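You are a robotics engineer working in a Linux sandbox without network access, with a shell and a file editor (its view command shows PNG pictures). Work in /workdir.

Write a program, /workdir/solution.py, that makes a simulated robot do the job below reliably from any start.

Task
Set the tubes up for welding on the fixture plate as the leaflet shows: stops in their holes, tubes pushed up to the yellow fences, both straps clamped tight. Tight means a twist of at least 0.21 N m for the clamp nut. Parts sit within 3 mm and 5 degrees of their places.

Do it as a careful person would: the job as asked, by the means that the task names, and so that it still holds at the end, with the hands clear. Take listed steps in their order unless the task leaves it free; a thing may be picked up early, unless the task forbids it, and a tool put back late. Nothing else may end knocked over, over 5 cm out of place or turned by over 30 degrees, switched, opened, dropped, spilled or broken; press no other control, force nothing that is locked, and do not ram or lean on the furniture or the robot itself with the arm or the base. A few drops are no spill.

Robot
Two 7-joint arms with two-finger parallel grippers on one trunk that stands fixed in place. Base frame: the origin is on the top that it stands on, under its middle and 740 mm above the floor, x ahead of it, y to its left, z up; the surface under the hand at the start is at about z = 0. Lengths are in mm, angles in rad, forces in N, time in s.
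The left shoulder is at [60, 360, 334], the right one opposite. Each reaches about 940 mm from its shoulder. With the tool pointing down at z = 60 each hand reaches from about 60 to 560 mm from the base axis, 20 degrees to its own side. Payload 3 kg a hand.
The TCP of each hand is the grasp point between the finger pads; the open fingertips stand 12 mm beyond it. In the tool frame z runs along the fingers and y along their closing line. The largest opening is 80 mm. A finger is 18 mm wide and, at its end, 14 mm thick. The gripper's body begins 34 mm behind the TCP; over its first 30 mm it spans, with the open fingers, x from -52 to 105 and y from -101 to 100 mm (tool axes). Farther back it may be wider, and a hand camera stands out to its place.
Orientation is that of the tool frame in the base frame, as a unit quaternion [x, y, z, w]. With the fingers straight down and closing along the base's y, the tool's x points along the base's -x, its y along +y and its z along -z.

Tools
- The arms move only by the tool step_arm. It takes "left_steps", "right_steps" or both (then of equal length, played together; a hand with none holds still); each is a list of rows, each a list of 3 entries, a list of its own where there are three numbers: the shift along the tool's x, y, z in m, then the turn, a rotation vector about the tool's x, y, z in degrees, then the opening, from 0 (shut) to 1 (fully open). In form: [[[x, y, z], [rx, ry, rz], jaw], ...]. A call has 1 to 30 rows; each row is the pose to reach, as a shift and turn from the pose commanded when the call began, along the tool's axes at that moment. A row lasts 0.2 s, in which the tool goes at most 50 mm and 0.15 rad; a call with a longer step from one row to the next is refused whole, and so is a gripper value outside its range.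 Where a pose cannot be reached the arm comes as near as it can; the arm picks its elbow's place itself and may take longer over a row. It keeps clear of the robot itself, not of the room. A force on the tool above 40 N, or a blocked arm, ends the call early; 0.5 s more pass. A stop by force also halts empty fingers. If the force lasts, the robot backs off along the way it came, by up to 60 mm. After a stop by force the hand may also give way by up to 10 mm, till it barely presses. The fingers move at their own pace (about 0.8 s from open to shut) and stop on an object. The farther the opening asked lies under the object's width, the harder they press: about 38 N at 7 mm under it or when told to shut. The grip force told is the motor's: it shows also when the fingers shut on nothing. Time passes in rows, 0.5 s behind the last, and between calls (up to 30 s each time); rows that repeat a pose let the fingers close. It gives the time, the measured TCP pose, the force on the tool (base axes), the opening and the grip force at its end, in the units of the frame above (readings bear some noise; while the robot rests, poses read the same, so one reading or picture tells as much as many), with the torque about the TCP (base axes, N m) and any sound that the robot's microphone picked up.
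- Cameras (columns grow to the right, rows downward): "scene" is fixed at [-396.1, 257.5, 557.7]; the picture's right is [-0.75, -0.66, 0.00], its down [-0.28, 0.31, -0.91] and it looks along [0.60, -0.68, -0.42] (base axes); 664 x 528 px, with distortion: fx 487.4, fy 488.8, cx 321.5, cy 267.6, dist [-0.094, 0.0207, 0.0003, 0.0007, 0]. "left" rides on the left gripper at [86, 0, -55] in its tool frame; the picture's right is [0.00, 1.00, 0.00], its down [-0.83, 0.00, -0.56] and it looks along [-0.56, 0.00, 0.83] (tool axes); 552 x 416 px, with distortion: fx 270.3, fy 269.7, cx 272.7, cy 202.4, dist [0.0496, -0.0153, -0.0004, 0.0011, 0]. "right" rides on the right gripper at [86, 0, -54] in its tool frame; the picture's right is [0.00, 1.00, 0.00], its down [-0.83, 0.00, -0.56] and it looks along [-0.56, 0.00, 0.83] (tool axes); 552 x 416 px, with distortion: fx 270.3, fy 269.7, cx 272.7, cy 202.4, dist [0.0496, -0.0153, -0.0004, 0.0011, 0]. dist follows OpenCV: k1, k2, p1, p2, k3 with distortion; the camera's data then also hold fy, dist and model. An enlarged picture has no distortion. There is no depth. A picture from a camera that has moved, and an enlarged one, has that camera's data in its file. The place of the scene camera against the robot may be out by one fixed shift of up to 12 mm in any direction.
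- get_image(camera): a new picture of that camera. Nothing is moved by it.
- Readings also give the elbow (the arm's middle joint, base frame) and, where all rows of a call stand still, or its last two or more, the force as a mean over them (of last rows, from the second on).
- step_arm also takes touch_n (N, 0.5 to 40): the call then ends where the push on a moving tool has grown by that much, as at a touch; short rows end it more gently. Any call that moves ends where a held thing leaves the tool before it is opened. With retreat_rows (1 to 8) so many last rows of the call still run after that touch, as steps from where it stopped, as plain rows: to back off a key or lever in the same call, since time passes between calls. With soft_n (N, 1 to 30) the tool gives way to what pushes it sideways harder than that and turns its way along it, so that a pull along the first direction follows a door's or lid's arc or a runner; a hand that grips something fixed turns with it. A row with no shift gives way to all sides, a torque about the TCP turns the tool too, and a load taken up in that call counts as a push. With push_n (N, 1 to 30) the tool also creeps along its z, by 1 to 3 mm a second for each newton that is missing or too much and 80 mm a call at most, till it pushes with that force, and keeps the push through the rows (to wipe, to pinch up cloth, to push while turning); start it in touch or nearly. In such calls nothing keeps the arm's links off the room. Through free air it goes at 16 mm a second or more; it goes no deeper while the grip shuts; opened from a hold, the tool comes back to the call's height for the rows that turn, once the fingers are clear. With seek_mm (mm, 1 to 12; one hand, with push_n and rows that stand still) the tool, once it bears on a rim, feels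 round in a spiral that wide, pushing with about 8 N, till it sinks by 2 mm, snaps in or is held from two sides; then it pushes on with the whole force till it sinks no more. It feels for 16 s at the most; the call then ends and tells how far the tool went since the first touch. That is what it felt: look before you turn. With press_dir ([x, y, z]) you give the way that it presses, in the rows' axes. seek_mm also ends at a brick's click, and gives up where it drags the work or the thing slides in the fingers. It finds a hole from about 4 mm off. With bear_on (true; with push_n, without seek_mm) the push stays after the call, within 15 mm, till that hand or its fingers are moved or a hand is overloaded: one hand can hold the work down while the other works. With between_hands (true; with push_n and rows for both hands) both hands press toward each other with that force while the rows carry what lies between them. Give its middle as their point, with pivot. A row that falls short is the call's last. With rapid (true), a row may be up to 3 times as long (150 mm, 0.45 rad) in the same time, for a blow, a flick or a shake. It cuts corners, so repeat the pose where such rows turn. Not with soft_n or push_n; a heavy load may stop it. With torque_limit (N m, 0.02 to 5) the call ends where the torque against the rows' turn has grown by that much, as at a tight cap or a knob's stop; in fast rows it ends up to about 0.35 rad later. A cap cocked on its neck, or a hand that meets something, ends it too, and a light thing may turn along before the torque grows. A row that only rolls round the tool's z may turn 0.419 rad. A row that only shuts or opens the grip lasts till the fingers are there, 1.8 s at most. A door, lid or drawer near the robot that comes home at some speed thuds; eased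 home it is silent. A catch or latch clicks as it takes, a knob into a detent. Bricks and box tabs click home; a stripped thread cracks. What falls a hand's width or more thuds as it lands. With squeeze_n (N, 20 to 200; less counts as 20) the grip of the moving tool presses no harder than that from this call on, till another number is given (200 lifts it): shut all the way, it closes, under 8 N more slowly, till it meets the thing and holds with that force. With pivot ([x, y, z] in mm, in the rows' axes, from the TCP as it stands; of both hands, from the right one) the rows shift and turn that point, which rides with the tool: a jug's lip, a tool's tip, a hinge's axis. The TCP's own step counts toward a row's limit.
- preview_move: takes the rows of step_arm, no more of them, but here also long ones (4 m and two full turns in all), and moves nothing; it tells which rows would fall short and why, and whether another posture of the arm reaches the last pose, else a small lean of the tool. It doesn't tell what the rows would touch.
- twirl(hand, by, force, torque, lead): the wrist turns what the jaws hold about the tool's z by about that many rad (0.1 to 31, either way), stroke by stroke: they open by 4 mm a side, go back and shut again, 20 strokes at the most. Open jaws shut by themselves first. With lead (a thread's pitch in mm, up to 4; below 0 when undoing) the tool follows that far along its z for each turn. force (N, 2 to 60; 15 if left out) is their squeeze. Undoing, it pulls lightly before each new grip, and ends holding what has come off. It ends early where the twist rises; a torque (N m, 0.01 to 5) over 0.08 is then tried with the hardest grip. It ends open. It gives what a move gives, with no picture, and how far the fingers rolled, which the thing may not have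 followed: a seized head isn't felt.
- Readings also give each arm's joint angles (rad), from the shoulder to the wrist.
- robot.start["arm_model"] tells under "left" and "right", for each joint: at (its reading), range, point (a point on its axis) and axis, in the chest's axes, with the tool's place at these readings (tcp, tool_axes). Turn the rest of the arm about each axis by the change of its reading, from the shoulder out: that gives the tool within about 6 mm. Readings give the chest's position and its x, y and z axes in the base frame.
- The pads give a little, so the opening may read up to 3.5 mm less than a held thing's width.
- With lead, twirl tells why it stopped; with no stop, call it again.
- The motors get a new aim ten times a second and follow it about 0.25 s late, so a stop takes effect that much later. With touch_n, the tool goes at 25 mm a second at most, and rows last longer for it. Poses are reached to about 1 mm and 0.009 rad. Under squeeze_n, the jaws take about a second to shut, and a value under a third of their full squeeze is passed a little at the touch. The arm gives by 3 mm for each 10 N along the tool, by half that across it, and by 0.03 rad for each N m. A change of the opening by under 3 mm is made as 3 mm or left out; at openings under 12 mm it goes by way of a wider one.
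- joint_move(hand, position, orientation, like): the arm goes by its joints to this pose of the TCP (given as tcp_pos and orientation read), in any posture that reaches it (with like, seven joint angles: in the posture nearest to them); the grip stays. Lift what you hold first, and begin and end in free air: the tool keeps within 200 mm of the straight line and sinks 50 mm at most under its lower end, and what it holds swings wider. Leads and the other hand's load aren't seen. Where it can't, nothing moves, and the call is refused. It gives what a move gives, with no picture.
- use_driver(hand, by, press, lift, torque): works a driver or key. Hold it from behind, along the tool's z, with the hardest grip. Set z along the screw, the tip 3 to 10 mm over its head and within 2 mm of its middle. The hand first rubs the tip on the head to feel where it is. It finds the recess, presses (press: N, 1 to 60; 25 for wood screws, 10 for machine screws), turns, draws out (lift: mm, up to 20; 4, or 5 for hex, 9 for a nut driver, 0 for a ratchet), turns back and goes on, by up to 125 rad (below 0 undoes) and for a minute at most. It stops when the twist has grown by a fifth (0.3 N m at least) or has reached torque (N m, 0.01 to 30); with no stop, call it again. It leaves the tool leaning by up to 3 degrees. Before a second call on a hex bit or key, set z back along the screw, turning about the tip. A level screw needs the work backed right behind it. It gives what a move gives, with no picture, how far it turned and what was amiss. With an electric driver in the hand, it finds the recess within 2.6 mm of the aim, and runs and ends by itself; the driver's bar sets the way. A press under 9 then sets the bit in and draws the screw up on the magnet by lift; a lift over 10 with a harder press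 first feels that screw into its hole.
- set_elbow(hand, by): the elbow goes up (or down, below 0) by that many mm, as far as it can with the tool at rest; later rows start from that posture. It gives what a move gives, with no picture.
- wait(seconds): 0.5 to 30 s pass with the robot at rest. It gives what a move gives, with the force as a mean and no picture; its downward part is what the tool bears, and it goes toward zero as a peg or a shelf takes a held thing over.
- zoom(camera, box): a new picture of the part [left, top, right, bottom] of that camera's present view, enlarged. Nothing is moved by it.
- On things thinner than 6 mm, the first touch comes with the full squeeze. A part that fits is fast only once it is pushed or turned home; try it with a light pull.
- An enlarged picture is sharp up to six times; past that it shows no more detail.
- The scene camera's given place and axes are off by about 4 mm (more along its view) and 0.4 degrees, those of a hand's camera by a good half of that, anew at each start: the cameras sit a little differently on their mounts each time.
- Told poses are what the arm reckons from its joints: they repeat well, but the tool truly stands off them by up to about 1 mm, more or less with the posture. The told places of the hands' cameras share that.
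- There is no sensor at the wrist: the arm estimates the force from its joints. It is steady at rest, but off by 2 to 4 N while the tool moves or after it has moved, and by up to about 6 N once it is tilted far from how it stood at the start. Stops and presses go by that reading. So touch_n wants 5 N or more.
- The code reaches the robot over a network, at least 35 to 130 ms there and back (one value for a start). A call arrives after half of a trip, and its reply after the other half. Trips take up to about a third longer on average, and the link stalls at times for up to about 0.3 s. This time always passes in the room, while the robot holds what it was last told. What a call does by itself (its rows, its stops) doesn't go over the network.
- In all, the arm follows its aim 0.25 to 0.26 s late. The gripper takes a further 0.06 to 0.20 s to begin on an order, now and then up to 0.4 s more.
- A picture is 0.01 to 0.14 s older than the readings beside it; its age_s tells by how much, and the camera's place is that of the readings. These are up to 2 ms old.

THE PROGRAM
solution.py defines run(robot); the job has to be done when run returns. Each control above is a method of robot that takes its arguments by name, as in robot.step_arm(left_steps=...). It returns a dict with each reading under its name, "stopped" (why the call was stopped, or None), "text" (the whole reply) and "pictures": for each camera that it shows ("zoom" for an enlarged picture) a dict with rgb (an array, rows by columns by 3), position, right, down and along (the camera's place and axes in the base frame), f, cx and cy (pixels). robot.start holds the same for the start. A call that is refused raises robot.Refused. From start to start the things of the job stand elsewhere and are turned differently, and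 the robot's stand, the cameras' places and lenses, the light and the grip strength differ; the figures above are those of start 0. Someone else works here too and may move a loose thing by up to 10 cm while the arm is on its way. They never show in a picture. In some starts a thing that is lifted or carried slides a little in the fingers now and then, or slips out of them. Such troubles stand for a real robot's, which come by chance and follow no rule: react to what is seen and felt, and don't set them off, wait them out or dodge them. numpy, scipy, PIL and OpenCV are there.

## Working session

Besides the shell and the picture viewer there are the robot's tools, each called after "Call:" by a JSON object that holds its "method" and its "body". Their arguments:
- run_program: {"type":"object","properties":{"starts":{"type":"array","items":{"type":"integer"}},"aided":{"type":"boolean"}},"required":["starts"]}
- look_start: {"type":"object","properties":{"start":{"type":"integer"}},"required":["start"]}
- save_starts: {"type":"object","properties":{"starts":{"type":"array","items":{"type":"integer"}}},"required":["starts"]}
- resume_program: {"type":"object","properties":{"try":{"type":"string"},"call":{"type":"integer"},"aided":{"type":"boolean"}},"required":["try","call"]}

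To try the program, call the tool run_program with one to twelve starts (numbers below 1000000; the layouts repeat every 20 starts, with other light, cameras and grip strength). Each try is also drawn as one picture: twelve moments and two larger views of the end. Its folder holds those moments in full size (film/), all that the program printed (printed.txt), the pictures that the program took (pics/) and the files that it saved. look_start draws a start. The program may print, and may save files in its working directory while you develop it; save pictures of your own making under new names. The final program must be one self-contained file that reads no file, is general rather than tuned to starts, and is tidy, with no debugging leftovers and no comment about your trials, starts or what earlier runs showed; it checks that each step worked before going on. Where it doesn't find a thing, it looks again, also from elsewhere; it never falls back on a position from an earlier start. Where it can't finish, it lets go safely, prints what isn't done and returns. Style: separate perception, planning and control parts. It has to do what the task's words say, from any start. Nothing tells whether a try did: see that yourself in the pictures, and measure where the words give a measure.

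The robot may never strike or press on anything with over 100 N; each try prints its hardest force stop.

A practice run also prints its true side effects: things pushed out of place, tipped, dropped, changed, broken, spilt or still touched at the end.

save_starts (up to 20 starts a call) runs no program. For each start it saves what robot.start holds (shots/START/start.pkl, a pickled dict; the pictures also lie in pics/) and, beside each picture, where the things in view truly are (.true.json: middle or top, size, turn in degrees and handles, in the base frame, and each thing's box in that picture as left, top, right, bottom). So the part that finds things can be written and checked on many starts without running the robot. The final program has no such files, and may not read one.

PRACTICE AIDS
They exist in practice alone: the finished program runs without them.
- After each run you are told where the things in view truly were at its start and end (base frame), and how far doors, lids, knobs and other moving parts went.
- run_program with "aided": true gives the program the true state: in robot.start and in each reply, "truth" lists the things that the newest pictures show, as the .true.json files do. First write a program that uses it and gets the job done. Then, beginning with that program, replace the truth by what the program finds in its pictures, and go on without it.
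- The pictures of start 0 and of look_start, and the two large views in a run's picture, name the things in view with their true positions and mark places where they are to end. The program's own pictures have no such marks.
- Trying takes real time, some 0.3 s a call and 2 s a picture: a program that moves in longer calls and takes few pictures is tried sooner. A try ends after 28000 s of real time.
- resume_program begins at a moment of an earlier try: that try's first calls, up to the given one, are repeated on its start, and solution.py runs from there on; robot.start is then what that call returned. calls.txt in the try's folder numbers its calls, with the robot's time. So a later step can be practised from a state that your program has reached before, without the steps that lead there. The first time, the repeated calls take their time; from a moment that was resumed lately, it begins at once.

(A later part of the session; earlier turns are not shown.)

```bash
cd /workdir; cat src/40_arm_model.py src/45_paths.py
```

```text
# ======================================================================================
# Planning: the right arm's kinematics and shape
# ======================================================================================

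SHOULDER = np.array([60.0, -360.0, 334.0])
UPPER_ARM = np.array([82.5, 0.0, 316.0])
FOREARM = np.array([-82.5, 0.0, 384.0])
WRIST_TO_TCP = np.array([-88.0, 0.0, 207.0])
JOINT_LOW = np.array([-2.862, -1.727, -2.862, 0.105, -2.862, -0.575, -3.647])
JOINT_HIGH = np.array([2.862, 1.727, 2.862, 3.036, 2.862, 3.124, 2.076])
ROLL_SAMPLES = np.arange(JOINT_LOW[6] + 0.06, JOINT_HIGH[6] - 0.05, 0.1)
FULL_OPENING = 80.0
FINGER_REACH = 12.0      # of the fingertips beyond the TCP
FINGER_THICKNESS = 14.0
FINGER_HALF_WIDTH = 9.0
SELF_MARGIN = 22.0       # that the controller keeps between the arm's own links

CAMERA_PLACE = np.array([86.0, 0.0, -54.5])
CAMERA_ALONG = np.array([-0.56, 0.0, 0.83])
CAMERA_CUBE = Pose((92.0, 0.0, -64.0), rot_y(-0.593))(
    box_surface((-12, 12), (-13, 13), (-12, 12), 12))
PALM_POINTS = np.vstack([
    box_surface((-20, 20), (-102, 102), (-42, -34), 8),
    box_surface((-25, 25), (-102, 102), (-72, -56), 17),
    box_surface((-31, 31), (-104, 102), (-115, -90), 26),
    box_surface((-52, -30), (-20, 20), (-85, -48), 11),
    box_surface((-38, 38), (-100, -45), (-150, -115), 38),
    CAMERA_CUBE, np.linspace((30, 0, -92), (80, 0, -68), 5)])
WRIST_BALLS = beads((0, 0, -150), (0, 0, -255), 46, 4)
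FOREARM_BALLS = np.vstack([
    beads((0, 50, 0), (0, -5, 0), 50, 2), beads((0, 95, 0), (0, 85, -120), 42, 3),
    beads((0, 60, -170), (0, 0, -260), 50, 3)])
ELBOW_BALLS = beads((0, -60, 0), (0, 60, 0), 62, 3)
COARSE_HAND_BALLS = np.vstack([
    beads((0, -84, -54), (0, 84, -54), 25, 8), beads((0, -74, -95), (0, 74, -95), 35, 5),
    [(92, 0, -64, 20), (55, 0, -82, 12), (-41, 0, -66, 24), (0, -70, -132, 40)]])
ROBOT_FOOT = post(62, -352, 102, (-50, 160))
LEFT_HAND_REST = np.array([360.0, 430.0, 420.0])
ROBOT_SOLIDS = [ROBOT_FOOT, block((-130, 50), (-475, -245), (-50, 110)),
                post(0, 0, 60, (-50, 1500)), block((-65, 65), (-125, 125), (-50, 125)),
                post(60, 360, 150, (-50, 900)), block((0, 480), (280, 600), (390, 1000))]


def finger_points(opening):
    """Points on both fingers; they flare out behind the pads."""
    inner = opening / 2
    finger = np.vstack([
        box_surface((-9, 9), (inner, inner + FINGER_THICKNESS), (-6, FINGER_REACH), 5),
        box_surface((-10, 10), (inner + 14, inner + 20), (-14, -13), 7),
        box_surface((-11, 11), (inner + 15, inner + 26), (-32, -22), 8)])
    return np.vstack([finger, finger * (1, -1, 1)])


@lru_cache(64)
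def hand_balls(opening, fine):
    """The hand's shape in the tool frame, closely or roughly."""
    if fine:
        return as_balls(np.vstack([finger_points(opening), PALM_POINTS]))
    y = opening / 2
    fingers = [(0, s * (y + dy), z, 13) for s in (1, -1) for dy, z in ((7, 2), (17, -22))]
    return np.vstack([fingers, COARSE_HAND_BALLS])


class Postures:
    """Forward kinematics of a stack of joint vectors."""

    def __init__(self, joints):
        q = self.q = np.atleast_2d(joints)
        self.R1 = rot_z(q[:, 0])
        self.R2 = self.R1 @ rot_y(q[:, 1])
        self.R3 = self.R2 @ rot_z(q[:, 2])
        r4 = self.R3 @ rot_y(q[:, 3])
        self.R5 = r4 @ rot_z(q[:, 4])
        r6 = self.R5 @ rot_y(q[:, 5])
        self.R = r6 @ rot_z(q[:, 6])
        self.elbow = SHOULDER + self.R3 @ UPPER_ARM
        self.wrist = self.elbow + r4 @ FOREARM
        self.p = self.wrist + r6 @ WRIST_TO_TCP

    def tool(self, index=0):
        return Pose(self.p[index], self.R[index])

    def on_tool(self, balls):
        return carried(balls, self.p, self.R)

    def link_balls(self):
        return np.concatenate([self.on_tool(WRIST_BALLS),
                               carried(FOREARM_BALLS, self.wrist, self.R5),
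                               carried(ELBOW_BALLS, self.elbow, self.R3)], 1)

    def joint_room(self):
        return np.minimum(self.q - JOINT_LOW, JOINT_HIGH - self.q).min(1)

    def self_room(self, balls):
        """How far the balls stay outside the controller's margin round the shoulder."""
        hub, n = 72 * self.R1[:, :, 1], len(self.q)
        neck = np.tile(SHOULDER - 134 * UP, (n, 1))
        upper = SHOULDER + 150 * self.R2[:, :, 2]
        links = [(neck - 100 * UP, neck), (neck, SHOULDER - hub), (SHOULDER - hub, SHOULDER + hub),
                 (SHOULDER + hub, upper), (upper, SHOULDER + 220 * self.R2[:, :, 2])]
        room = np.full(n, np.inf)
        for a, b in links:
            along, offset = (b - a)[:, None], balls[..., :3] - a[:, None]
            t = np.clip((offset * along).sum(-1) / (along * along).sum(-1), 0, 1)
            gap = np.linalg.norm(offset - t[..., None] * along, axis=-1) - balls[..., 3]
            room = np.minimum(room, gap.min(1))
        return room - 58 - SELF_MARGIN


def carried(balls, positions, rotations):
    """Balls given in a moving frame, placed at each of a stack of poses."""
    out = np.empty((len(positions), len(balls), 4))
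    out[..., :3] = balls[:, :3] @ rotations.transpose(0, 2, 1) + positions[:, None]
    out[..., 3] = balls[:, 3]
    return out


def inverse_kinematics(tool, rolls=ROLL_SAMPLES):
    """All joint vectors that reach a tool pose, for each given angle of the last joint."""
    r6 = tool.R @ rot_z(-rolls)
    wrist = tool.p - r6 @ WRIST_TO_TCP - SHOULDER
    upper, fore = np.linalg.norm(UPPER_ARM), np.linalg.norm(FOREARM)
    bend = ((wrist ** 2).sum(1) - upper ** 2 - fore ** 2) / (2 * upper * fore)
    straight = np.arctan2(UPPER_ARM[0], UPPER_ARM[2]) - np.arctan2(FOREARM[0], FOREARM[2])
    q4 = np.arccos(np.clip(bend, -1, 1)) + straight
    in_link4 = rot_y(-q4) @ UPPER_ARM + FOREARM
    in_link6 = np.einsum("nji,nj->ni", r6, wrist)
    lean = in_link4[:, 2] / np.hypot(in_link6[:, 0], in_link6[:, 2])
    possible = (np.abs(bend) < 1) & (np.abs(lean) < 1)
    found = []
    for fold in (1, -1):
        q6 = np.arctan2(-in_link6[:, 0], in_link6[:, 2]) + fold * np.arccos(np.clip(lean, -1, 1))
        q6 = wrap(q6 - 1.3) + 1.3
        in_link5 = np.einsum("nij,nj->ni", rot_y(q6), in_link6) * np.sign(in_link4[:, :1])
        q5 = -np.arctan2(in_link5[:, 1], in_link5[:, 0])
        r3 = r6 @ rot_y(-q6) @ rot_z(-q5) @ rot_y(-q4)
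        for s in (1, -1):
            q = np.c_[np.arctan2(s * r3[:, 1, 2], s * r3[:, 0, 2]),
                      s * np.arccos(np.clip(r3[:, 2, 2], -1, 1)),
                      np.arctan2(s * r3[:, 2, 1], -s * r3[:, 2, 0]), q4, q5, q6, rolls]
            found.append(q[possible & (q > JOINT_LOW).all(1) & (q < JOINT_HIGH).all(1)])
    return np.vstack(found)


# ======================================================================================
# Planning: clearances, postures and paths
# ======================================================================================

FAR = 80.0               # clearances beyond this do not matter
JOINT_WEIGHT = np.array([1.0, 1.0, 0.8, 1.0, 0.6, 0.6, 0.4])
SMOOTH_STEP = np.array([0.8, 0.3, 0.8, 0.3, 0.5, 0.4, 0.35])
NO_LOAD = np.zeros((0, 4))
TRAVEL_ROOM = 28.0
ANY_LOOSE_PART = block((-2000, 2000), (-2000, 2000), (-100, 25))


def clearances(balls, solids):
    """For each stack of balls, its least distance to each of the solids."""
    points, radius = balls[..., :3], balls[..., 3]
    low = (points - radius[..., None]).min(1) - FAR
    high = (points + radius[..., None]).max(1) + FAR
    room = np.full((len(balls), len(solids)), FAR)
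    for k, solid in enumerate(solids):
        lower, upper = solid.bounds()
        near = ((high > lower) & (low < upper)).all(1)
        if near.any():
            room[near, k] = (solid.distance(points[near]) - radius[near]).min(1)
    return room


def clearance(balls, solids):
    return clearances(balls, solids).min(1, initial=FAR)


def hand_clearance(tools, opening, solids):
    """Least distance of the hand from the solids, at each tool pose."""
    balls = carried(hand_balls(opening, True), np.array([t.p for t in tools]),
                    np.array([t.R for t in tools]))
    return clearance(balls, solids)


def posture_room(joints, solids):
    """A measure in mm of how freely the arm stands: joint limits, itself and the room."""
    arm = Postures(joints)
    links = arm.link_balls()
    moving = np.concatenate([links[:, :-len(ELBOW_BALLS)], arm.on_tool(COARSE_HAND_BALLS)], 1)
    return np.minimum.reduce([250 * (arm.joint_room() - 0.03), arm.self_room(moving),
                              clearance(links, solids) - 12])


def joint_distance(a, b):
    return np.linalg.norm((a - b) * JOINT_WEIGHT, axis=-1)


def awkwardness(joints):
    """Grows as the elbow leaves its place above the shoulder and as the base turns back."""
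    elbow = Postures(joints).elbow - SHOULDER
    return 0.01 * (327 - elbow[:, 2]) + np.maximum(np.abs(joints[:, [0, 2]]) - 1.5, 0).sum(1)


def postures_along(tools, solids):
    """Postures at the first pose from which the arm can pass smoothly through the rest.

    Returns them with the least room that is left on the way.
    """
    joints, room = None, None
    for tool in reversed(tools):
        here = inverse_kinematics(tool)
        if not len(here):
            return here, np.zeros(0)
        free = posture_room(here, solids)
        if joints is not None:
            follows = (np.abs(here[:, None] - joints[None]) < SMOOTH_STEP).all(-1)
            free = np.minimum(free, np.where(follows, room[None], -1.0).max(1))
        joints, room = here[free > 0], free[free > 0]
        if not len(joints):
            break
    return joints, room


def roll_range(joints, opening, solids):
    """By how much the hand is free to roll back and on about its own axis."""
    rolls = np.arange(-36, 37) / 10
    arm = Postures(joints + np.outer(rolls, np.eye(7)[6]))
    room = np.minimum.reduce([
        clearance(arm.on_tool(hand_balls(opening, True)), solids + ROBOT_SOLIDS),
        arm.self_room(arm.on_tool(COARSE_HAND_BALLS)),
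        np.minimum(arm.q - JOINT_LOW, JOINT_HIGH - arm.q)[:, 6] * 10 - 7])
    blocked = np.r_[-3.7, rolls[room < min(2.0, room[36])], 3.7]
    return blocked[blocked < 0].max() + 0.1, blocked[blocked > 0].min() - 0.1


class PathFinder:
    """Finds joint-space paths through free air for the arm and what it holds."""

    def __init__(self, solids, opening, load=NO_LOAD):
        self.solids = [s for s in solids if s not in ROBOT_SOLIDS] + [ANY_LOOSE_PART]
        self.shape = np.vstack([hand_balls(opening, False), load])
        self.rng = np.random.default_rng(0)

    def room(self, arm):
        hand, links = arm.on_tool(self.shape), arm.link_balls()
        everything = np.concatenate([hand, links], 1)
        own = np.minimum(arm.self_room(everything[:, :-len(ELBOW_BALLS)]),
                         clearance(everything, ROBOT_SOLIDS))
        return clearances(everything, self.solids), own

    def is_clear(self, a, b, ends):
        """Whether a leg keeps its distance; near the path's ends it may be as close as they are."""
        count = int(np.abs(b - a).max() / 0.04) + 2
        arm = Postures(np.linspace(a, b, count))
        if arm.R[:, 2, 2].max() > -0.2 or arm.p[:, 2].max() > 560:
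            return False
        room, own = self.room(arm)
        wanted, wanted_own = TRAVEL_ROOM, 3.0
        for joints, end_room, end_own in ends:
            away = joint_distance(arm.q, joints)
            wanted = np.minimum(wanted, end_room - 2 - np.abs(end_room) / 4 + 30 * away[:, None])
            wanted_own = np.minimum(wanted_own, end_own - 1 + 10 * away)
        return bool((room >= wanted).all() and (own >= wanted_own).all())

    def via_points(self, start, goal, count, spread):
        """Postures round the direct way, with the tool lifted and drawn away from the foot."""
        found = []
        for _ in range(count):
            t = self.rng.choice([0.0, 1.0, *self.rng.uniform(0, 1, 3)])
            joints = start + t * (goal - start) + self.rng.normal(0, 0.2 * spread, 7)
            tool = Postures(joints).tool()
            outward = unit((tool.p - SHOULDER) * (1, 1, 0))
            tool.p += outward * self.rng.uniform(-60, 110) * spread
            tool.p[2] = max(tool.p[2], 90) + self.rng.uniform(0, 130) * spread
            options = inverse_kinematics(tool, joints[6] + np.linspace(-0.6, 0.6, 7))
            if len(options):
                found.append(options[joint_distance(options, joints).argmin()])
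        if not found:
            return []
        room, own = self.room(Postures(np.array(found)))
        return [q for q, a, b in zip(found, room.min(1), own) if a > TRAVEL_ROOM and b > 3]

    def find(self, start, goal):
        """The shortest clear chain of legs over a growing set of via points, or None."""
        ends = [(q, *(v[0] for v in self.room(Postures(q)))) for q in (start, goal)]
        nodes, checked = [start, goal], {}
        for count, spread in ((0, 0), (30, 0.6), (60, 1.0), (120, 1.5), (200, 2.0)):
            nodes += self.via_points(start, goal, count, spread)
            stack = np.array(nodes)
            cost = joint_distance(stack[:, None], stack[None]) + 0.25
            for (i, j), clear in checked.items():
                if not clear:
                    cost[i, j] = cost[j, i] = 0
            for _ in range(150):
                _, before = dijkstra(cost, indices=0, return_predecessors=True)
                if before[1] < 0:
                    break
                chain = [1]
                while chain[0] != 0:
                    chain.insert(0, before[chain[0]])
                for i, j in zip(chain, chain[1:]):
                    if (i, j) not in checked:
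                        checked[i, j] = self.is_clear(nodes[i], nodes[j], ends)
                    if not checked[i, j]:
                        cost[i, j] = cost[j, i] = 0
                        break
                else:
                    return [q for i, j in zip(chain, chain[1:])
                            for q in split_leg(nodes[i], nodes[j])]
        return None


def split_leg(a, b):
    """Way points of a leg, so close that the tool strays little from the lines between them."""
    p = Postures(np.linspace(a, b, 9)).p
    line = unit(p[-1] - p[0] + 1e-6)
    stray = np.linalg.norm(np.cross(p - p[0], line), axis=1).max()
    if stray < 130 and p[:, 2].min() > min(p[0, 2], p[-1, 2]) - 30:
        return [b]
    return split_leg(a, (a + b) / 2) + split_leg((a + b) / 2, b)
```

```bash
cd /workdir; cat src/50_handling.py
```

```text
# ======================================================================================
# Planning: grips, and the hand's ways to them
# ======================================================================================

PAD_MIDDLE = 3.0         # beyond the TCP
LEAST_ROOM = 1.2
EASY_ROOM = 6.0
DRAG_OPENING = 40.0
DRAG_LAG = 5.0           # by which a dragged part may stay behind
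STEEPEST = np.cos(np.radians(67))
RIGHTING = ((-36, -5), (-33, -7), (-40, -5), (56, 5), (53, 7), (61, 5))    # slant, offset of the pads
PLAYS = (16.0, 10.0, 6.0)                        # by which the jaws may be wider than a part
EXITS = ((55, 0), (32, 30), (40, 0), (9, 48))    # first up, then back along the fingers


@dataclass
class Grip:
    tool: Pose               # in the part's frame
    cost: float


@dataclass
class Station:
    """A working pose of the tool, and the straight way to it from a hovering pose."""
    way: list
    opening: float
    postures: np.ndarray     # at the hovering pose
    costs: np.ndarray        # of each posture
    label: object = None

    @property
    def cost(self):
        return self.costs.min()

    @property
    def tool(self):
        return self.way[-1]

    def moved(self, motion):
        return [motion @ pose for pose in self.way]


@dataclass
class Transfer:
    part: Part
    grip: Grip
    pick: Station
    place: Station

    @property
    def cost(self):
        return self.grip.cost + self.pick.cost + self.place.cost


@dataclass
class Stroke:
    """A part is pushed or dragged; the way is hover, start, end and the way back up."""
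    part: Part
    station: Station
    target: Pose


def pad_pose(point, yaw, pitch):
    """The tool pose that has the middle of the pads at the point."""
    return Pose(point, tool_axes(yaw, pitch)) @ Pose((0, 0, -PAD_MIDDLE))


def lowest_tip(pitch):
    """How far the fingertips reach below the middle of the pads."""
    return 9 * (np.cos(pitch) + abs(np.sin(pitch)))


@lru_cache(None)
def grips_of(kind):
    """The ways to hold a part, the best first."""
    grips, top = [], kind.half[2]
    if kind is STOP:
        for degrees, (rise, cost) in itertools.product((0, 15, -15, 28, -25, -32, 40, 48),
                                                       ((3, 0), (7, 0.8), (10, 2))):
            grips.append(Grip(pad_pose((0, 0, rise), 0, np.radians(degrees)), cost + abs(degrees) / 25))
        for (degrees, aside), rise in itertools.product(RIGHTING, (7, 10)):
            grips.append(Grip(pad_pose((aside, 0, rise), 0, np.radians(degrees)), rise / 3))
        for degrees in (90, 70, 110, -70, 135):
            grips.append(Grip(pad_pose((np.sign(degrees) * 3, 0, 0), 0, np.radians(degrees)),
                              2 + abs(abs(degrees) - 90) / 25))
        end_on = Pose((0, 0, -PIN_LENGTH / 2), turn_about(0, np.pi / 2))
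        grips += [Grip(end_on @ pad_pose((0, 0, 3), yaw, 0), 4.0) for yaw in (0, np.pi)]
    elif kind is NUT:
        grips = [Grip(pad_pose((0, 0, 9 + gap - top), 0, 0), gap / 2 - 1) for gap in (2, 4)]
    else:
        depths = ((10, 0),) if kind is STRAP else ((17, 0), (12, 0.8), (8, 2))
        offsets = (0, 12, 24, 36) if kind is not LONG_TUBE else (0, 12, 24, 40)
        for (depth, cost), offset, degrees in itertools.product(
                depths, sorted({*offsets, *(-s for s in offsets)}), (0, 15, -15, 30)):
            pitch = np.radians(degrees)
            point = (offset, 0, top - depth + lowest_tip(pitch))
            end_unseen = kind is SHORT_TUBE and offset + kind.half[0] > CAMERA_PLACE[0] - 6
            grips.append(Grip(pad_pose(point, 0, pitch),
                              cost + (offset / 20) ** 2 + abs(degrees) / 12 + end_unseen))
    part = Part(kind, Pose()).solids
    palm = as_balls(PALM_POINTS)
    return sorted((g for g in grips if clearance(carried(palm, g.tool.p[None], g.tool.R[None]),
                                                 part)[0] > 5), key=lambda g: g.cost)


def between(poses, spacing):
    """Poses along the straight lines through the given ones."""
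    out = [poses[0]]
    for a, b in zip(poses, poses[1:]):
        twist = a.twist_to(b)
        count = int(np.linalg.norm(twist[:3]) / spacing) + 1
        out += [a.nudged(twist * (k + 1) / count) for k in range(count)]
    return out


def load_clearance(tools, load, solids):
    return clearance(carried(load, np.array([t.p for t in tools]),
                             np.array([t.R for t in tools])), solids)


def ways_to(tool, opening, solids, load, rise=0.0):
    """Free ways from a hovering pose to the tool pose; what is held comes down the last bit."""
    for up, back in EXITS:
        above = tool.shifted(max(up, rise) * UP)
        way = [above @ Pose((0, 0, -back)), above, tool] if back else [above, tool]
        path = between(way, 7)
        room = hand_clearance(path, opening, solids)
        if room[0] < 10 or room.min() < LEAST_ROOM:
            continue
        if hand_clearance(path, opening, ROBOT_SOLIDS).min() < 0:
            continue
        if len(load):
            room = load_clearance(between(way[:-1], 7), load, solids + ROBOT_SOLIDS[1:])
            if room[0] < 4 or room.min() < 2:
                continue
        yield way


def posture_costs(joints, room):
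    return 0.6 * awkwardness(joints) + 2.0 * (1 - np.minimum(room, 30) / 30) ** 2


class Planner:
    """Finds grips and ways for the jobs of the hand among the things of a scene."""

    def __init__(self, scene):
        self.scene = scene
        self.failed = []         # tool poses that did not work out

    def doubt(self, tool):
        return sum(4.0 for other in self.failed if np.linalg.norm(other.p - tool.p) < 12
                   and np.trace(other.R.T @ tool.R) > 2.9)

    def station(self, options, width, solids, load=NO_LOAD, rise=0.0, worst=np.inf):
        """The best of the options (tool pose, cost, label) for jaws round a part that wide."""
        options = [o for o in options if -o[0].R[2, 2] > STEEPEST and abs(o[0].R[2, 1]) < 0.2]
        if options:
            outside = hand_clearance([o[0] for o in options], width + PLAYS[-1], ROBOT_SOLIDS)
            options = [o for o, room in zip(options, outside) if room >= 0]
        ranked = []
        for narrowness, play in enumerate(PLAYS):
            if not options:
                break
            tools = [o[0] for o in options]
            room = hand_clearance(tools, width + play, solids)
            beside = hand_clearance([t.shifted(4.5 * UP) for t in tools], width + play, solids)
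            for (tool, cost, label), a, b in zip(options, room, beside):
                if a >= LEAST_ROOM:
                    cost += 0.4 * narrowness + 0.6 * max(EASY_ROOM - b, 0) + self.doubt(tool)
                    ranked.append((cost, tool, width + play, label))
            options = [o for o, b in zip(options, beside) if b < EASY_ROOM]
        best, tried = None, set()
        for cost, tool, opening, label in sorted(ranked, key=lambda r: r[0]):
            if cost >= (min(best.cost - 0.3, worst) if best else worst):
                break
            if id(tool) in tried or not len(postures_along([tool], solids)[0]):
                tried.add(id(tool))
                continue
            for detour, way in enumerate(ways_to(tool, opening, solids, load, rise)):
                tried.add(id(tool))
                joints, room = postures_along(between(way, 30), solids + ROBOT_SOLIDS)
                if len(joints):
                    costs = cost + 0.2 * detour + posture_costs(joints, room)
                    if best is None or costs.min() < best.cost:
                        best = Station(way, opening, joints, costs, label)
                    break
        return best if best and best.cost < worst else None

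    def picking(self, part, grip, worst=np.inf):
        load = Part(part.kind, grip.inverse()).balls
        options = [(part.pose @ turn @ grip, 0.0, None) for turn in part.kind.turns]
        return self.station(options, span(part.kind, grip), self.scene.solids(part), load, 0.0, worst)

    def placing(self, part, grip, targets, worst=np.inf):
        """Targets are pairs of a pose for the part and its cost; the label is the pose taken."""
        load = Part(part.kind, grip.inverse()).balls
        options = [(target @ turn @ grip, cost, target @ turn)
                   for target, cost in targets for turn in part.kind.turns]
        return self.station(options, span(part.kind, grip), self.scene.solids(part), load, 30.0, worst)

    def transfer(self, parts, targets):
        """The best way to bring one of the parts to one of the targets in a single grip."""
        best = None
        for grip in grips_of(parts[0].kind) if parts else ():
            worst = best.cost - 0.3 - grip.cost if best else np.inf
            if worst <= 0:
                break
            picks = [(part, self.picking(part, grip.tool, worst)) for part in parts]
            picks = [(part, pick) for part, pick in picks if pick]
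            if picks:
                part, pick = min(picks, key=lambda pair: pair[1].cost)
                place = self.placing(part, grip.tool, targets, worst - pick.cost)
                if place:
                    best = Transfer(part, grip, pick, place)
        return best

    def turning(self, nut):
        """The station at a nut from which the hand can roll the farthest."""
        solids, best = self.scene.solids(nut), None
        for turn in NUT.turns[::2]:
            station = self.station([(nut.pose @ turn @ grips_of(NUT)[0].tool, 0.0, None)], NUT.width, solids)
            if station:
                joints = inverse_kinematics(station.tool)
                joints = joints[joint_distance(joints, station.postures[station.costs.argmin()]).argmin()]
                back, on = roll_range(joints, station.opening, self.scene.furniture)
                station.costs = station.costs + 6 / np.clip(on - back, 0.1, 3.3)
                best = station if best is None or station.cost < best.cost else best
        return best

    def viewing(self, point, distance, yaws, pitches, solids):
        """The best station from which the camera looks at a point; early options are preferred."""
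        best = None
        for (i, yaw), (j, pitch) in itertools.product(enumerate(yaws), enumerate(pitches)):
            cost = 0.7 * i + 0.5 * j
            if best and cost >= best.cost:
                continue
            axes = tool_axes(np.radians(yaw), np.radians(pitch))
            look = axes @ CAMERA_ALONG
            tool = Pose(point - distance * look - axes @ CAMERA_PLACE, axes)
            if hand_clearance([tool], FULL_OPENING, solids + ROBOT_SOLIDS)[0] < 25:
                continue
            joints, room = postures_along([tool], solids + ROBOT_SOLIDS)
            costs = cost + posture_costs(joints, room)
            if len(joints) and (best is None or costs.min() < best.cost):
                best = Station([tool], FULL_OPENING, joints, costs)
        return best

    def stroking(self, part, target, options, opening):
        """The best of the options (tool pose at the start, cost) to move a part in a line."""
        motion = target.p - part.pose.p
        others = self.scene.solids(part)
        best = None
        for start, cost in sorted(options, key=lambda option: option[1]):
            if best and cost > best.cost - 0.3:
                break
            end = start.shifted(motion)
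            for up, back in EXITS[:2]:
                lifted = [pose.shifted(up * UP) @ Pose((0, 0, -back)) for pose in (start, end)]
                way = [lifted[0], start.shifted(up * UP), start, end, end.shifted(up * UP), lifted[1]]
                path = between(way, 7)
                room = hand_clearance(path, opening, others).min()
                if room < 2 or hand_clearance(path, opening, ROBOT_SOLIDS).min() < 0:
                    continue
                if hand_clearance([start.shifted(2 * UP)], opening, part.solids)[0] < 1.5:
                    continue
                joints, free = postures_along(between(way, 30), others + ROBOT_SOLIDS)
                costs = (cost + 0.6 * max(EASY_ROOM - room, 0) + self.doubt(start)
                         + posture_costs(joints, free))
                if len(joints) and (best is None or costs.min() < best.cost):
                    best = Station(way, opening, joints, costs)
                break
        return best and Stroke(part, best, target)

    def shoving(self, part, axis, travel, spots):
        """Shut fingers push a bar along its axis 0 or 1, at one of the spots along its face."""
        half, sign = part.kind.half, np.sign(travel)
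        way, across = sign * part.pose.R[:, axis], part.pose.R[:, 1 - axis]
        heading, options = np.arctan2(way[1], way[0]), []
        tips = hand_balls(0.0, True)[:, :3]
        for quarter, degrees, height in itertools.product(range(4), (0, 15, -15, 30, -30, 45),
                                                          (7, 14)):
            axes = tool_axes(heading + quarter * np.pi / 2, np.radians(degrees))
            points = tips @ axes.T
            lowest = points[:, 2].min()
            front = (points[points[:, 2] < lowest + 2 * half[2] - height] @ way).max()
            for (rank, spot), gap in itertools.product(enumerate(spots), (9, 4)):
                p = (part.pose.p + spot * across - (half[axis] + front + gap) * way
                     + (height - half[2] - lowest) * UP)
                cost = 0.3 * rank + abs(degrees) / 20 + (height > 7) * 0.4 + (gap < 9) * 1.0
                options.append((Pose(p, axes), cost, gap))
        strokes = [self.stroking(part, part.pose.shifted((abs(travel) + gap) * way),
                                 [o[:2] for o in options if o[2] == gap], 0.0) for gap in (9, 4)]
        best = min(filter(None, strokes), key=lambda stroke: stroke.station.cost, default=None)
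        return best and replace(best, target=part.pose.shifted(abs(travel) * way))

    def is_easy_to_pick(self, part):
        solids, width = self.scene.solids(part), part.kind.width
        for grip in grips_of(part.kind)[:8]:
            tools = [part.pose @ turn @ grip.tool for turn in part.kind.turns]
            beside = hand_clearance([t.shifted(4.5 * UP) for t in tools], width + PLAYS[1], solids)
            if beside.max() >= EASY_ROOM and self.picking(part, grip.tool, 4.0):
                return True
        return False

    def dragging(self, part):
        """The fingertips press on a bar's top and draw it to where it can be gripped."""
        others = self.scene.solids(part)[1:] + ROBOT_BASES
        least = np.minimum(clearances(part.balls[None], others)[0] - 0.5, 8.0)
        options = [(part.pose @ turn @ pad_pose((offset, 0, part.kind.half[2] + lowest_tip(pitch)),
                                                np.pi / 2, pitch), abs(pitch) * 3 + abs(offset) / 15)
                   for turn in part.kind.turns for offset in (0, 15)
                   for pitch in np.radians((0, 15, -15, 30, -30, 42))]
        for length, angle in itertools.product((15, 25, 37, 50, 65, 80, 100, 120, 150),
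                                               np.radians((90, 60, 120, 30, 150, 0, 180))):
            for side in (1, -1):
                way = part.pose.R @ rot_z(side * angle)[:, 0]
                swept = part.balls + np.linspace(0, length, 8)[1:, None, None] * np.r_[way, 0]
                short, moved = (Part(part.kind, part.pose.shifted(way * far))
                                for far in (length - DRAG_LAG, length))
                if ((clearances(swept, others) >= least).all()
                        and all(map(Planner(self.scene.without([part])).is_easy_to_pick, (short, moved)))):
                    stroke = self.stroking(part, moved.pose, options, DRAG_OPENING)
                    if stroke:
                        return stroke
        return None

    def free_places(self, part, count=6):
        """Poses on the bare bench at which a part can be set down, with their costs."""
        kind, solids = part.kind, self.scene.solids(part)[1:] + ROBOT_SOLIDS
        turns = [rot_z(0), ACROSS] if not kind.is_round else [np.eye(3)]
        lift = (self.scene.floor + resting_height(kind)) * UP
        poses = [Pose(p + lift, turn) for p in self.scene.bare for turn in turns]
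        balls = np.array([Part(kind, pose).balls for pose in poses])
        room = clearance(balls, solids)
        headroom = clearance(np.array([[(*pose.p[:2], 160, 90)] for pose in poses]), solids)
        middle = self.scene.plate((-50, -110, 0))
        costs = (np.array([np.linalg.norm(pose.p - middle) for pose in poses]) / 200
                 + (FAR - room) / 15 + (FAR - headroom) / 40)
        chosen = []
        for k in np.argsort(costs):
            if len(chosen) < count and room[k] > 25 and headroom[k] > 20 and all(
                    np.linalg.norm(poses[k].p - poses[j].p) > 45 for j in chosen):
                chosen.append(k)
        return [(poses[k], costs[k] - costs[chosen[0]]) for k in chosen]

    def lying_places(self, part):
        """Free places for a stop on its side, turned so that it can be stood up from there."""
        planner = Planner(self.scene.without([part]))
        lowered = (STOP.half[0] - resting_height(STOP)) * UP
        grips = [pad_pose((aside, 0, 7), 0, np.radians(degrees)) for degrees, aside in RIGHTING[::3]]
        places = [(Pose(pose.p + lowered, lying_axes(heading)), cost)
                  for pose, cost in self.free_places(part, 4) for heading in np.arange(8) * np.pi / 4]
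        return [(pose, cost) for pose, cost in places
                if any(planner.picking(Part(STOP, pose), grip, 5.0) for grip in grips)]

    def resting_places(self, part):
        """Lists of free places for a part; a stop is rather stood up than laid down."""
        yield self.free_places(part)
        if part.kind is STOP:
            yield self.lying_places(part)

    def freeing(self, part, depth=2):
        """The next thing to do for a part to get out into the open: a transfer or a stroke."""
        transfer = first(self.transfer([part], places) for places in self.resting_places(part))
        if transfer or not depth:
            return transfer
        near = sorted((other for other in self.scene.loose() if other is not part),
                      key=lambda other: clearance(part.balls[None], other.solids)[0])[:3]
        for count in range(3):
            for removed in itertools.combinations(near, count):
                trial = Planner(self.scene.without(removed))
                if removed and trial.is_easy_to_pick(part):
                    errand = True
                else:
                    errand = None if part.kind.is_round else trial.dragging(part)
                if errand and removed:
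                    errand = first(self.freeing(other, depth - 1) for other in removed)
                if errand:
                    return errand
        return None
```

```bash
cd /workdir; cat src/60_control.py src/62_hand.py src/70_lookout.py
```

```text
# ======================================================================================
# Control
# ======================================================================================

ROW_TURN = 0.13
MAX_ROWS = 30
TOUCH = 8.0


class Arm:
    """One arm: keeps its latest readings and turns wanted poses into calls."""

    def __init__(self, robot, side):
        self.robot, self.side = robot, side
        self.read(robot.start)
        self.commanded = self.pose
        self.jaw = min(self.opening / FULL_OPENING, 1.0)

    def read(self, reply):
        name = self.side + "_"
        self.reply = reply
        self.pose = Pose(reply[name + "tcp_pos"],
                         Rotation.from_quat(reply[name + "orientation"]).as_matrix())
        self.joints = np.array(reply[name + "joint angles"], float)
        self.opening = float(reply[name + "gripper_width"])
        self.force = np.array(reply.get(name + "mean force", reply[name + "contact_force"]), float)
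        self.torque = np.array(reply[name + "torque"], float)

    def rows(self, targets, step):
        """Rows that lead from the commanded pose through the targets in straight lines."""
        rows, last = [], self.commanded
        for target in targets:
            twist = last.twist_to(target)
            count = int(max(np.linalg.norm(twist[:3]) / step,
                            np.linalg.norm(twist[3:]) / ROW_TURN)) + 1
            rows += [last.nudged(twist * (k + 1) / count) for k in range(count)]
            last = target
        return rows

    def encode(self, poses):
        twists = [self.commanded.twist_to(pose) for pose in poses]
        return {self.side + "_steps": [[(t[:3] / 1000).tolist(), np.degrees(t[3:]).tolist(),
                                        self.jaw] for t in twists]}

    def play(self, poses, **options):
        """Runs the rows; False if they were stopped or fell short."""
        for begin in range(0, len(poses), MAX_ROWS):
            part = poses[begin:begin + MAX_ROWS]
            self.read(self.robot.step_arm(**self.encode(part), **options))
            if self.reply["stopped"] or "out of reach" in self.reply["text"]:
                self.commanded = self.pose
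                return False
            self.commanded = self.pose if "push_n" in options else part[-1]
        return True

    def move(self, *targets, step=20.0, rest=0, **options):
        """Moves in straight lines, by at most step mm a row, and rests for some rows."""
        rows = self.rows(targets, step)
        return self.play(rows + rows[-1:] * rest, **options)

    def reaches(self, *targets):
        """Asks the controller whether it could move through the targets."""
        rows = self.rows(targets, 12.0)
        rows = [rows[int(k)] for k in np.linspace(0, len(rows) - 1, min(len(rows), MAX_ROWS))]
        return "fall short" not in self.robot.preview_move(**self.encode(rows))["text"]

    def set_opening(self, opening, **options):
        self.jaw = float(np.clip(opening / FULL_OPENING, 0, 1))
        self.play([self.commanded] * 2, **options)

    def swing_to(self, joints, halvings=4):
        """Goes to a posture by its joints, in shorter legs if a long one is refused.

        False if it is refused even so, or stopped.
        """
        tool = Postures(joints).tool()
        try:
            self.read(self.robot.joint_move(
                hand=self.side, position=tool.p.tolist(),
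                orientation=Rotation.from_matrix(tool.R).as_quat().tolist(), like=joints.tolist()))
        except self.robot.Refused:
            return halvings > 0 and all(self.swing_to(posture, halvings - 1)
                                        for posture in ((self.joints + joints) / 2, joints))
        self.commanded = self.pose if self.reply["stopped"] else tool
        return not self.reply["stopped"]


class Hand(Arm):
    """The working arm, which moves among things, grips them and carries a camera."""

    def __init__(self, robot):
        super().__init__(robot, "right")
        self.mount = np.zeros(6)     # how the camera truly sits, against how it is told to
        self.wood = None
        self.held = None             # a part, with its pose in the tool's frame
        self.way_out = []            # poses that lead back into free air

    def view_of(self, picture):
        if self.wood is None:
            self.wood = wood_chroma(picture)
        return View(picture, self.pose, self.opening, self.wood, self.mount)

    def look(self):
        return self.view_of(self.robot.get_image(camera=self.side)["pictures"][self.side])

    @property
    def load(self):
        return self.held.balls if self.held else NO_LOAD

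    def check_hold(self):
        if self.held and self.opening < self.held.kind.width - 6:
            kind, self.held = self.held.kind, None
            raise Trouble(f"the {kind.name} is not in the fingers")

    def travel(self, station, solids):
        """Goes through free air to the first pose of a station."""
        self.withdraw()
        if not self.held and abs(self.opening - station.opening) > 1.0:
            self.set_opening(station.opening)
        costs = station.costs + 0.5 * joint_distance(station.postures, self.joints)
        for _ in range(3):
            goal = station.postures[costs.argmin()]
            path = PathFinder(solids, self.opening, self.load).find(self.joints, goal)
            arrived = path and all(self.swing_to(joints) for joints in path)
            self.check_hold()
            if arrived:
                return
            if self.reply["stopped"]:
                raise Trouble(f"the arm was stopped on its way: {self.reply['stopped']}")
            costs = costs + 3.0 * (joint_distance(station.postures, goal) < 0.5)
        raise Misfit("there is no free path for the arm")

    def descend(self, way, pause=4.0):
        """Follows a way down, and tells by how much it ended above the last pose.

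        Shortly before the end it pauses, and corrects for how far it is off there.
        """
        self.way_out = way[-2::-1]
        before = way[-1].shifted(pause * UP)
        if self.move(*way[:-1], before, step=5, rest=1, touch_n=TOUCH):
            wanted = way[-1] @ self.pose.inverse() @ self.commanded
            aside = wanted.shifted(pause * UP)
            self.move(aside, wanted, step=2.5, rest=1, touch_n=TOUCH)
        self.check_hold()
        return self.pose.p[2] - way[-1].p[2]

    def withdraw(self, legs=None):
        """Goes back into free air the way it came, or the first legs of it."""
        way, self.way_out = self.way_out[:legs], []
        if way:
            sideways = (self.commanded.p - way[0].p) * (1, 1, 0)
            above = Pose(way[0].p + sideways, self.commanded.R)
            if not self.move(above, *way[1:], step=12):
                self.check_hold()
                self.move(above, *way[1:], step=6)
            self.check_hold()

    def grasp(self, kind, pose):
        self.set_opening(0.0)
        self.held = Part(kind, pose)
        self.check_hold()

    def release(self, opening):
        """Lets go, and tells where the part was."""
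        pose, self.held = self.pose @ self.held.pose, None
        self.set_opening(opening)
        return pose

    def bear_down(self, force, *targets, **options):
        """Presses straight down with a force, standing still or moving through the targets."""
        rows = self.rows(targets, 4.0) if targets else [self.commanded] * 3
        for begin in range(0, len(rows), MAX_ROWS):
            down = (self.commanded.R.T @ -UP).tolist()
            level = (self.commanded.p[2] - rows[begin].p[2]) * UP
            if not self.play([row.shifted(level) for row in rows[begin:begin + MAX_ROWS]],
                             push_n=force, press_dir=down, **options):
                return False
        return True

    def roll(self, centre, angle, pace, lead=0.0, **options):
        """Turns about the upright through a point, clockwise from above, by pace rad a row.

        It goes down by the lead for each full turn, and tells how far it has turned.
        """
        if abs(angle) < 0.05:
            return 0.0
        start = Pose(centre, tool_axes(self.commanded.yaw + np.pi))
        turns, before = np.linspace(0, angle, int(abs(angle) / pace) + 2)[1:], self.pose.yaw
        rows = [start @ Pose(turn * lead / (2 * np.pi) * UP, rot_z(turn)) for turn in turns]
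        self.play(rows + rows[-1:], **options)
        return wrap(before - self.pose.yaw - angle / 2) + angle / 2


def rest_left_arm(robot):
    arm = Arm(robot, "left")
    raised = arm.pose.shifted((LEFT_HAND_REST[2] - arm.pose.p[2]) * UP)
    if not arm.move(raised, Pose(LEFT_HAND_REST, arm.pose.R), step=45):
        raise Trouble("the left arm did not get out of the way")


# ======================================================================================
# The job: looking round
# ======================================================================================

ANYTHING_ON_THE_BENCH = block((-2000, 2000), (-2000, 2000), (0, TALLEST))
ANY_LOW_THING = block((-2000, 2000), (-2000, 2000), (0, 70))
CALIBRATION_VIEWS = ((0, 30, 200), (-90, 30, 250), (180, 20, 230), (90, 0, 190), (0, 0, 190),
                     (-90, 0, 190))      # yaw and pitch in degrees, distance


class Lookout:
    """Takes the hand camera round and keeps the scene up to date."""

    def __init__(self, hand, planner):
        self.hand, self.planner, self.scene = hand, planner, planner.scene

    def view(self, point, distance, yaws, pitches, solids):
        """A list of one view of the point, or of none if the camera cannot get there."""
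        station = self.planner.viewing(np.array(point, float), distance, yaws, pitches, solids)
        if station is None:
            return []
        try:
            self.hand.travel(station, solids)
        except Misfit:
            return []
        return [self.hand.look()]

    def high_view(self, x, y, yaw, height=450):
        scene = self.scene
        solids = (scene.solids() + [ANY_LOW_THING] if scene.parts
                  else wall_solids(scene.bench) + [ANYTHING_ON_THE_BENCH])
        return self.view((x, y, 0), height, (yaw, yaw + 45, yaw - 45), (34, 22, 10), solids)

    def find_fixture(self):
        """Until the walls are seen, only the room that the arm takes up counts as free."""
        arm = Postures(self.hand.joints)
        x, y, _, radius = np.hstack([arm.link_balls(), arm.on_tool(COARSE_HAND_BALLS)])[0].T
        self.scene.bench = np.array([(0, max(*(x + radius), 650)), (min(*(y - radius), -600), 0)])
        views = []
        for x, y in ((280, -400), (280, -250), (330, -470), (280, -50)):
            views += self.high_view(x, y, 0, 480)
            self.scene.plate = find_plate(views[-1:])
            if self.scene.plate:
                return views[-1:]
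        raise Trouble("the fixture plate is not to be seen")

    def sweep(self, views, exploring=False, shift=(0, 0)):
        """Adds views from above that cover the job's share of the bench."""
        x, y, _ = self.scene.plate((-85, -110, 0))
        for stand in range(len(views), 6):
            if exploring:
                self.scene.bench = find_bench(views)
            (_, back), (right, _) = self.scene.bench
            stands = [(x, y, 0), (x, right + 190, 0), (x + 240, y, 180),
                      (back - 190, right + 170, 180), (back - 190, y + 400, 180),
                      (x - 40, y + 400, 0)]
            views += self.high_view(*(stands[stand] + np.r_[shift, 0]))
        return views

    def first_survey(self):
        """Finds the fixed things, calibrates the camera on the plate, then finds the parts."""
        scene = self.scene
        views = self.sweep(self.find_fixture(), exploring=True)
        self.find_furniture(views)
        close = [view for yaw, pitch, distance in CALIBRATION_VIEWS for view in self.view(
            scene.plate((-30, -125, 0)), distance, yaw + np.array([0, 30, -30]),
            (pitch, pitch + 15), scene.furniture + [ANY_LOW_THING])]
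        self.hand.mount, scene.plate = calibrate(views + close, scene.plate)
        self.find_furniture(views)
        self.take_stock(views)

    def find_furniture(self, views):
        scene = self.scene
        scene.bench = find_bench(views)
        scene.furniture = fixture_solids(scene.plate) + wall_solids(scene.bench)
        scene.furniture += filter(None, [find_block(views, scene.plate)])
        scene.furniture += find_leaflets(views, scene.bench, scene.furniture + ROBOT_BASES)

    def take_stock(self, views):
        scene = self.scene
        scene.parts = [p for p in scene.parts if p.seat is not None] + find_parts(views, scene)
        for tube, seat in itertools.product(scene.loose(LONG_TUBE), SEATS[LONG_TUBE]):
            if not scene.seated(seat) and np.less(scene.off_seat(tube, seat), (60, 25, 0.15)).all():
                tube.seat = seat
        scene.clutter = []
        scene.clutter = find_clutter(views, scene.bench, scene.solids()[1:] + ROBOT_BASES)
        scene.bare = find_bare_bench(views, scene)

    def survey(self, attempt=0):
        """Finds the loose parts anew; each further attempt looks from other places."""
        views = self.sweep([], shift=[(0, 0), (-50, 40), (20, 70)][attempt % 3])
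        self.review_seats(views)
        self.take_stock(views)

    def review_seats(self, views):
        """Finds out which seats are taken; False if a part has vanished from its seat."""
        scene, all_there = self.scene, True
        for kind, seat in ((kind, seat) for kind in KINDS for seat in SEATS[kind]):
            part = scene.seated(seat)
            fit = settle(part or Part(kind, scene.plate @ seat, seat), views, scene.solids(part), 5.0)
            if fit.seen < 0.35:
                continue
            if part and fit.match < 0.55:
                scene.parts.remove(part)
                all_there = False
                for tube in map(scene.seated, SEATS[LONG_TUBE]):
                    if tube:
                        tube.done.clear()
            elif part and not kind.is_round:
                part.pose = fit.part.pose
            elif not part and kind is not NUT and fit.match > 0.78 and np.less(
                    scene.off_seat(fit.part, seat), (5, 5, 0.1)).all():
                scene.parts.append(fit.part)
        return all_there

    def check_fixture(self):
        """Looks the fixture over from close by; False if a part has vanished from its seat."""
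        solids = self.scene.solids()
        return self.review_seats([view for y, yaw in ((-20, 0), (-110, 180), (-200, 0))
                                  for view in self.view(self.scene.plate((-50, y, 25)), 230,
                                                        yaw + np.array([0, 30, -30, 180]),
                                                        (26, 14, 34), solids)])

    def remeasure(self, part):
        """Corrects the poses of a part under the hand and of its neighbours."""
        views = [self.hand.look()]
        for other in sorted(self.scene.loose(), key=lambda p: p is part):
            if other is not part and clearance(part.balls[None], other.solids)[0] < 50:
                fit = fit_part(other, views, self.scene.solids(other), ON_A_LEVEL, 4.0)
                if fit.match > 0.8 and fit.seen > 0.6:
                    other.pose = fit.part.pose
        fit = settle(part, views, self.scene.solids(part))
        if fit.match < 0.6 or fit.seen < 0.15:
            raise Trouble(f"{part} is no longer there")
        part.pose = fit.part.pose

    def measure_held(self, exactly):
        """Corrects the held part's pose in the hand, and returns the view."""
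        hand = self.hand
        part = Part(hand.held.kind, hand.pose @ hand.held.pose)
        views = [hand.look()]
        fit = fit_held(part, views)
        if fit.match > 0.5:
            hand.held.pose = hand.pose.inverse() @ fit.part.pose
        elif exactly:
            raise Trouble(f"the {part.kind.name} sits askew in the fingers")
        return views[0]

    def inspect(self, part, reach=6.0):
        """Measures a part on the fixture from above."""
        solids, along = self.scene.solids(), np.degrees(part.pose.yaw)
        views = self.view(part.pose.p, 130 + part.kind.size[0] / 2.5,
                          along + np.array([90, -90, 60, -60, 120, -120, 0, 180]), (26, 14, 34), solids)
        if not views:
            raise Trouble(f"{part} cannot be looked at")
        fit = fit_part(part, views, self.scene.solids(part), ON_A_LEVEL, reach)
        if fit.match < 0.6:
            raise Trouble(f"{part} is not to be seen where it was put")
        part.pose = fit.part.pose.shifted(-plate_shift(views[0], self.scene))
```

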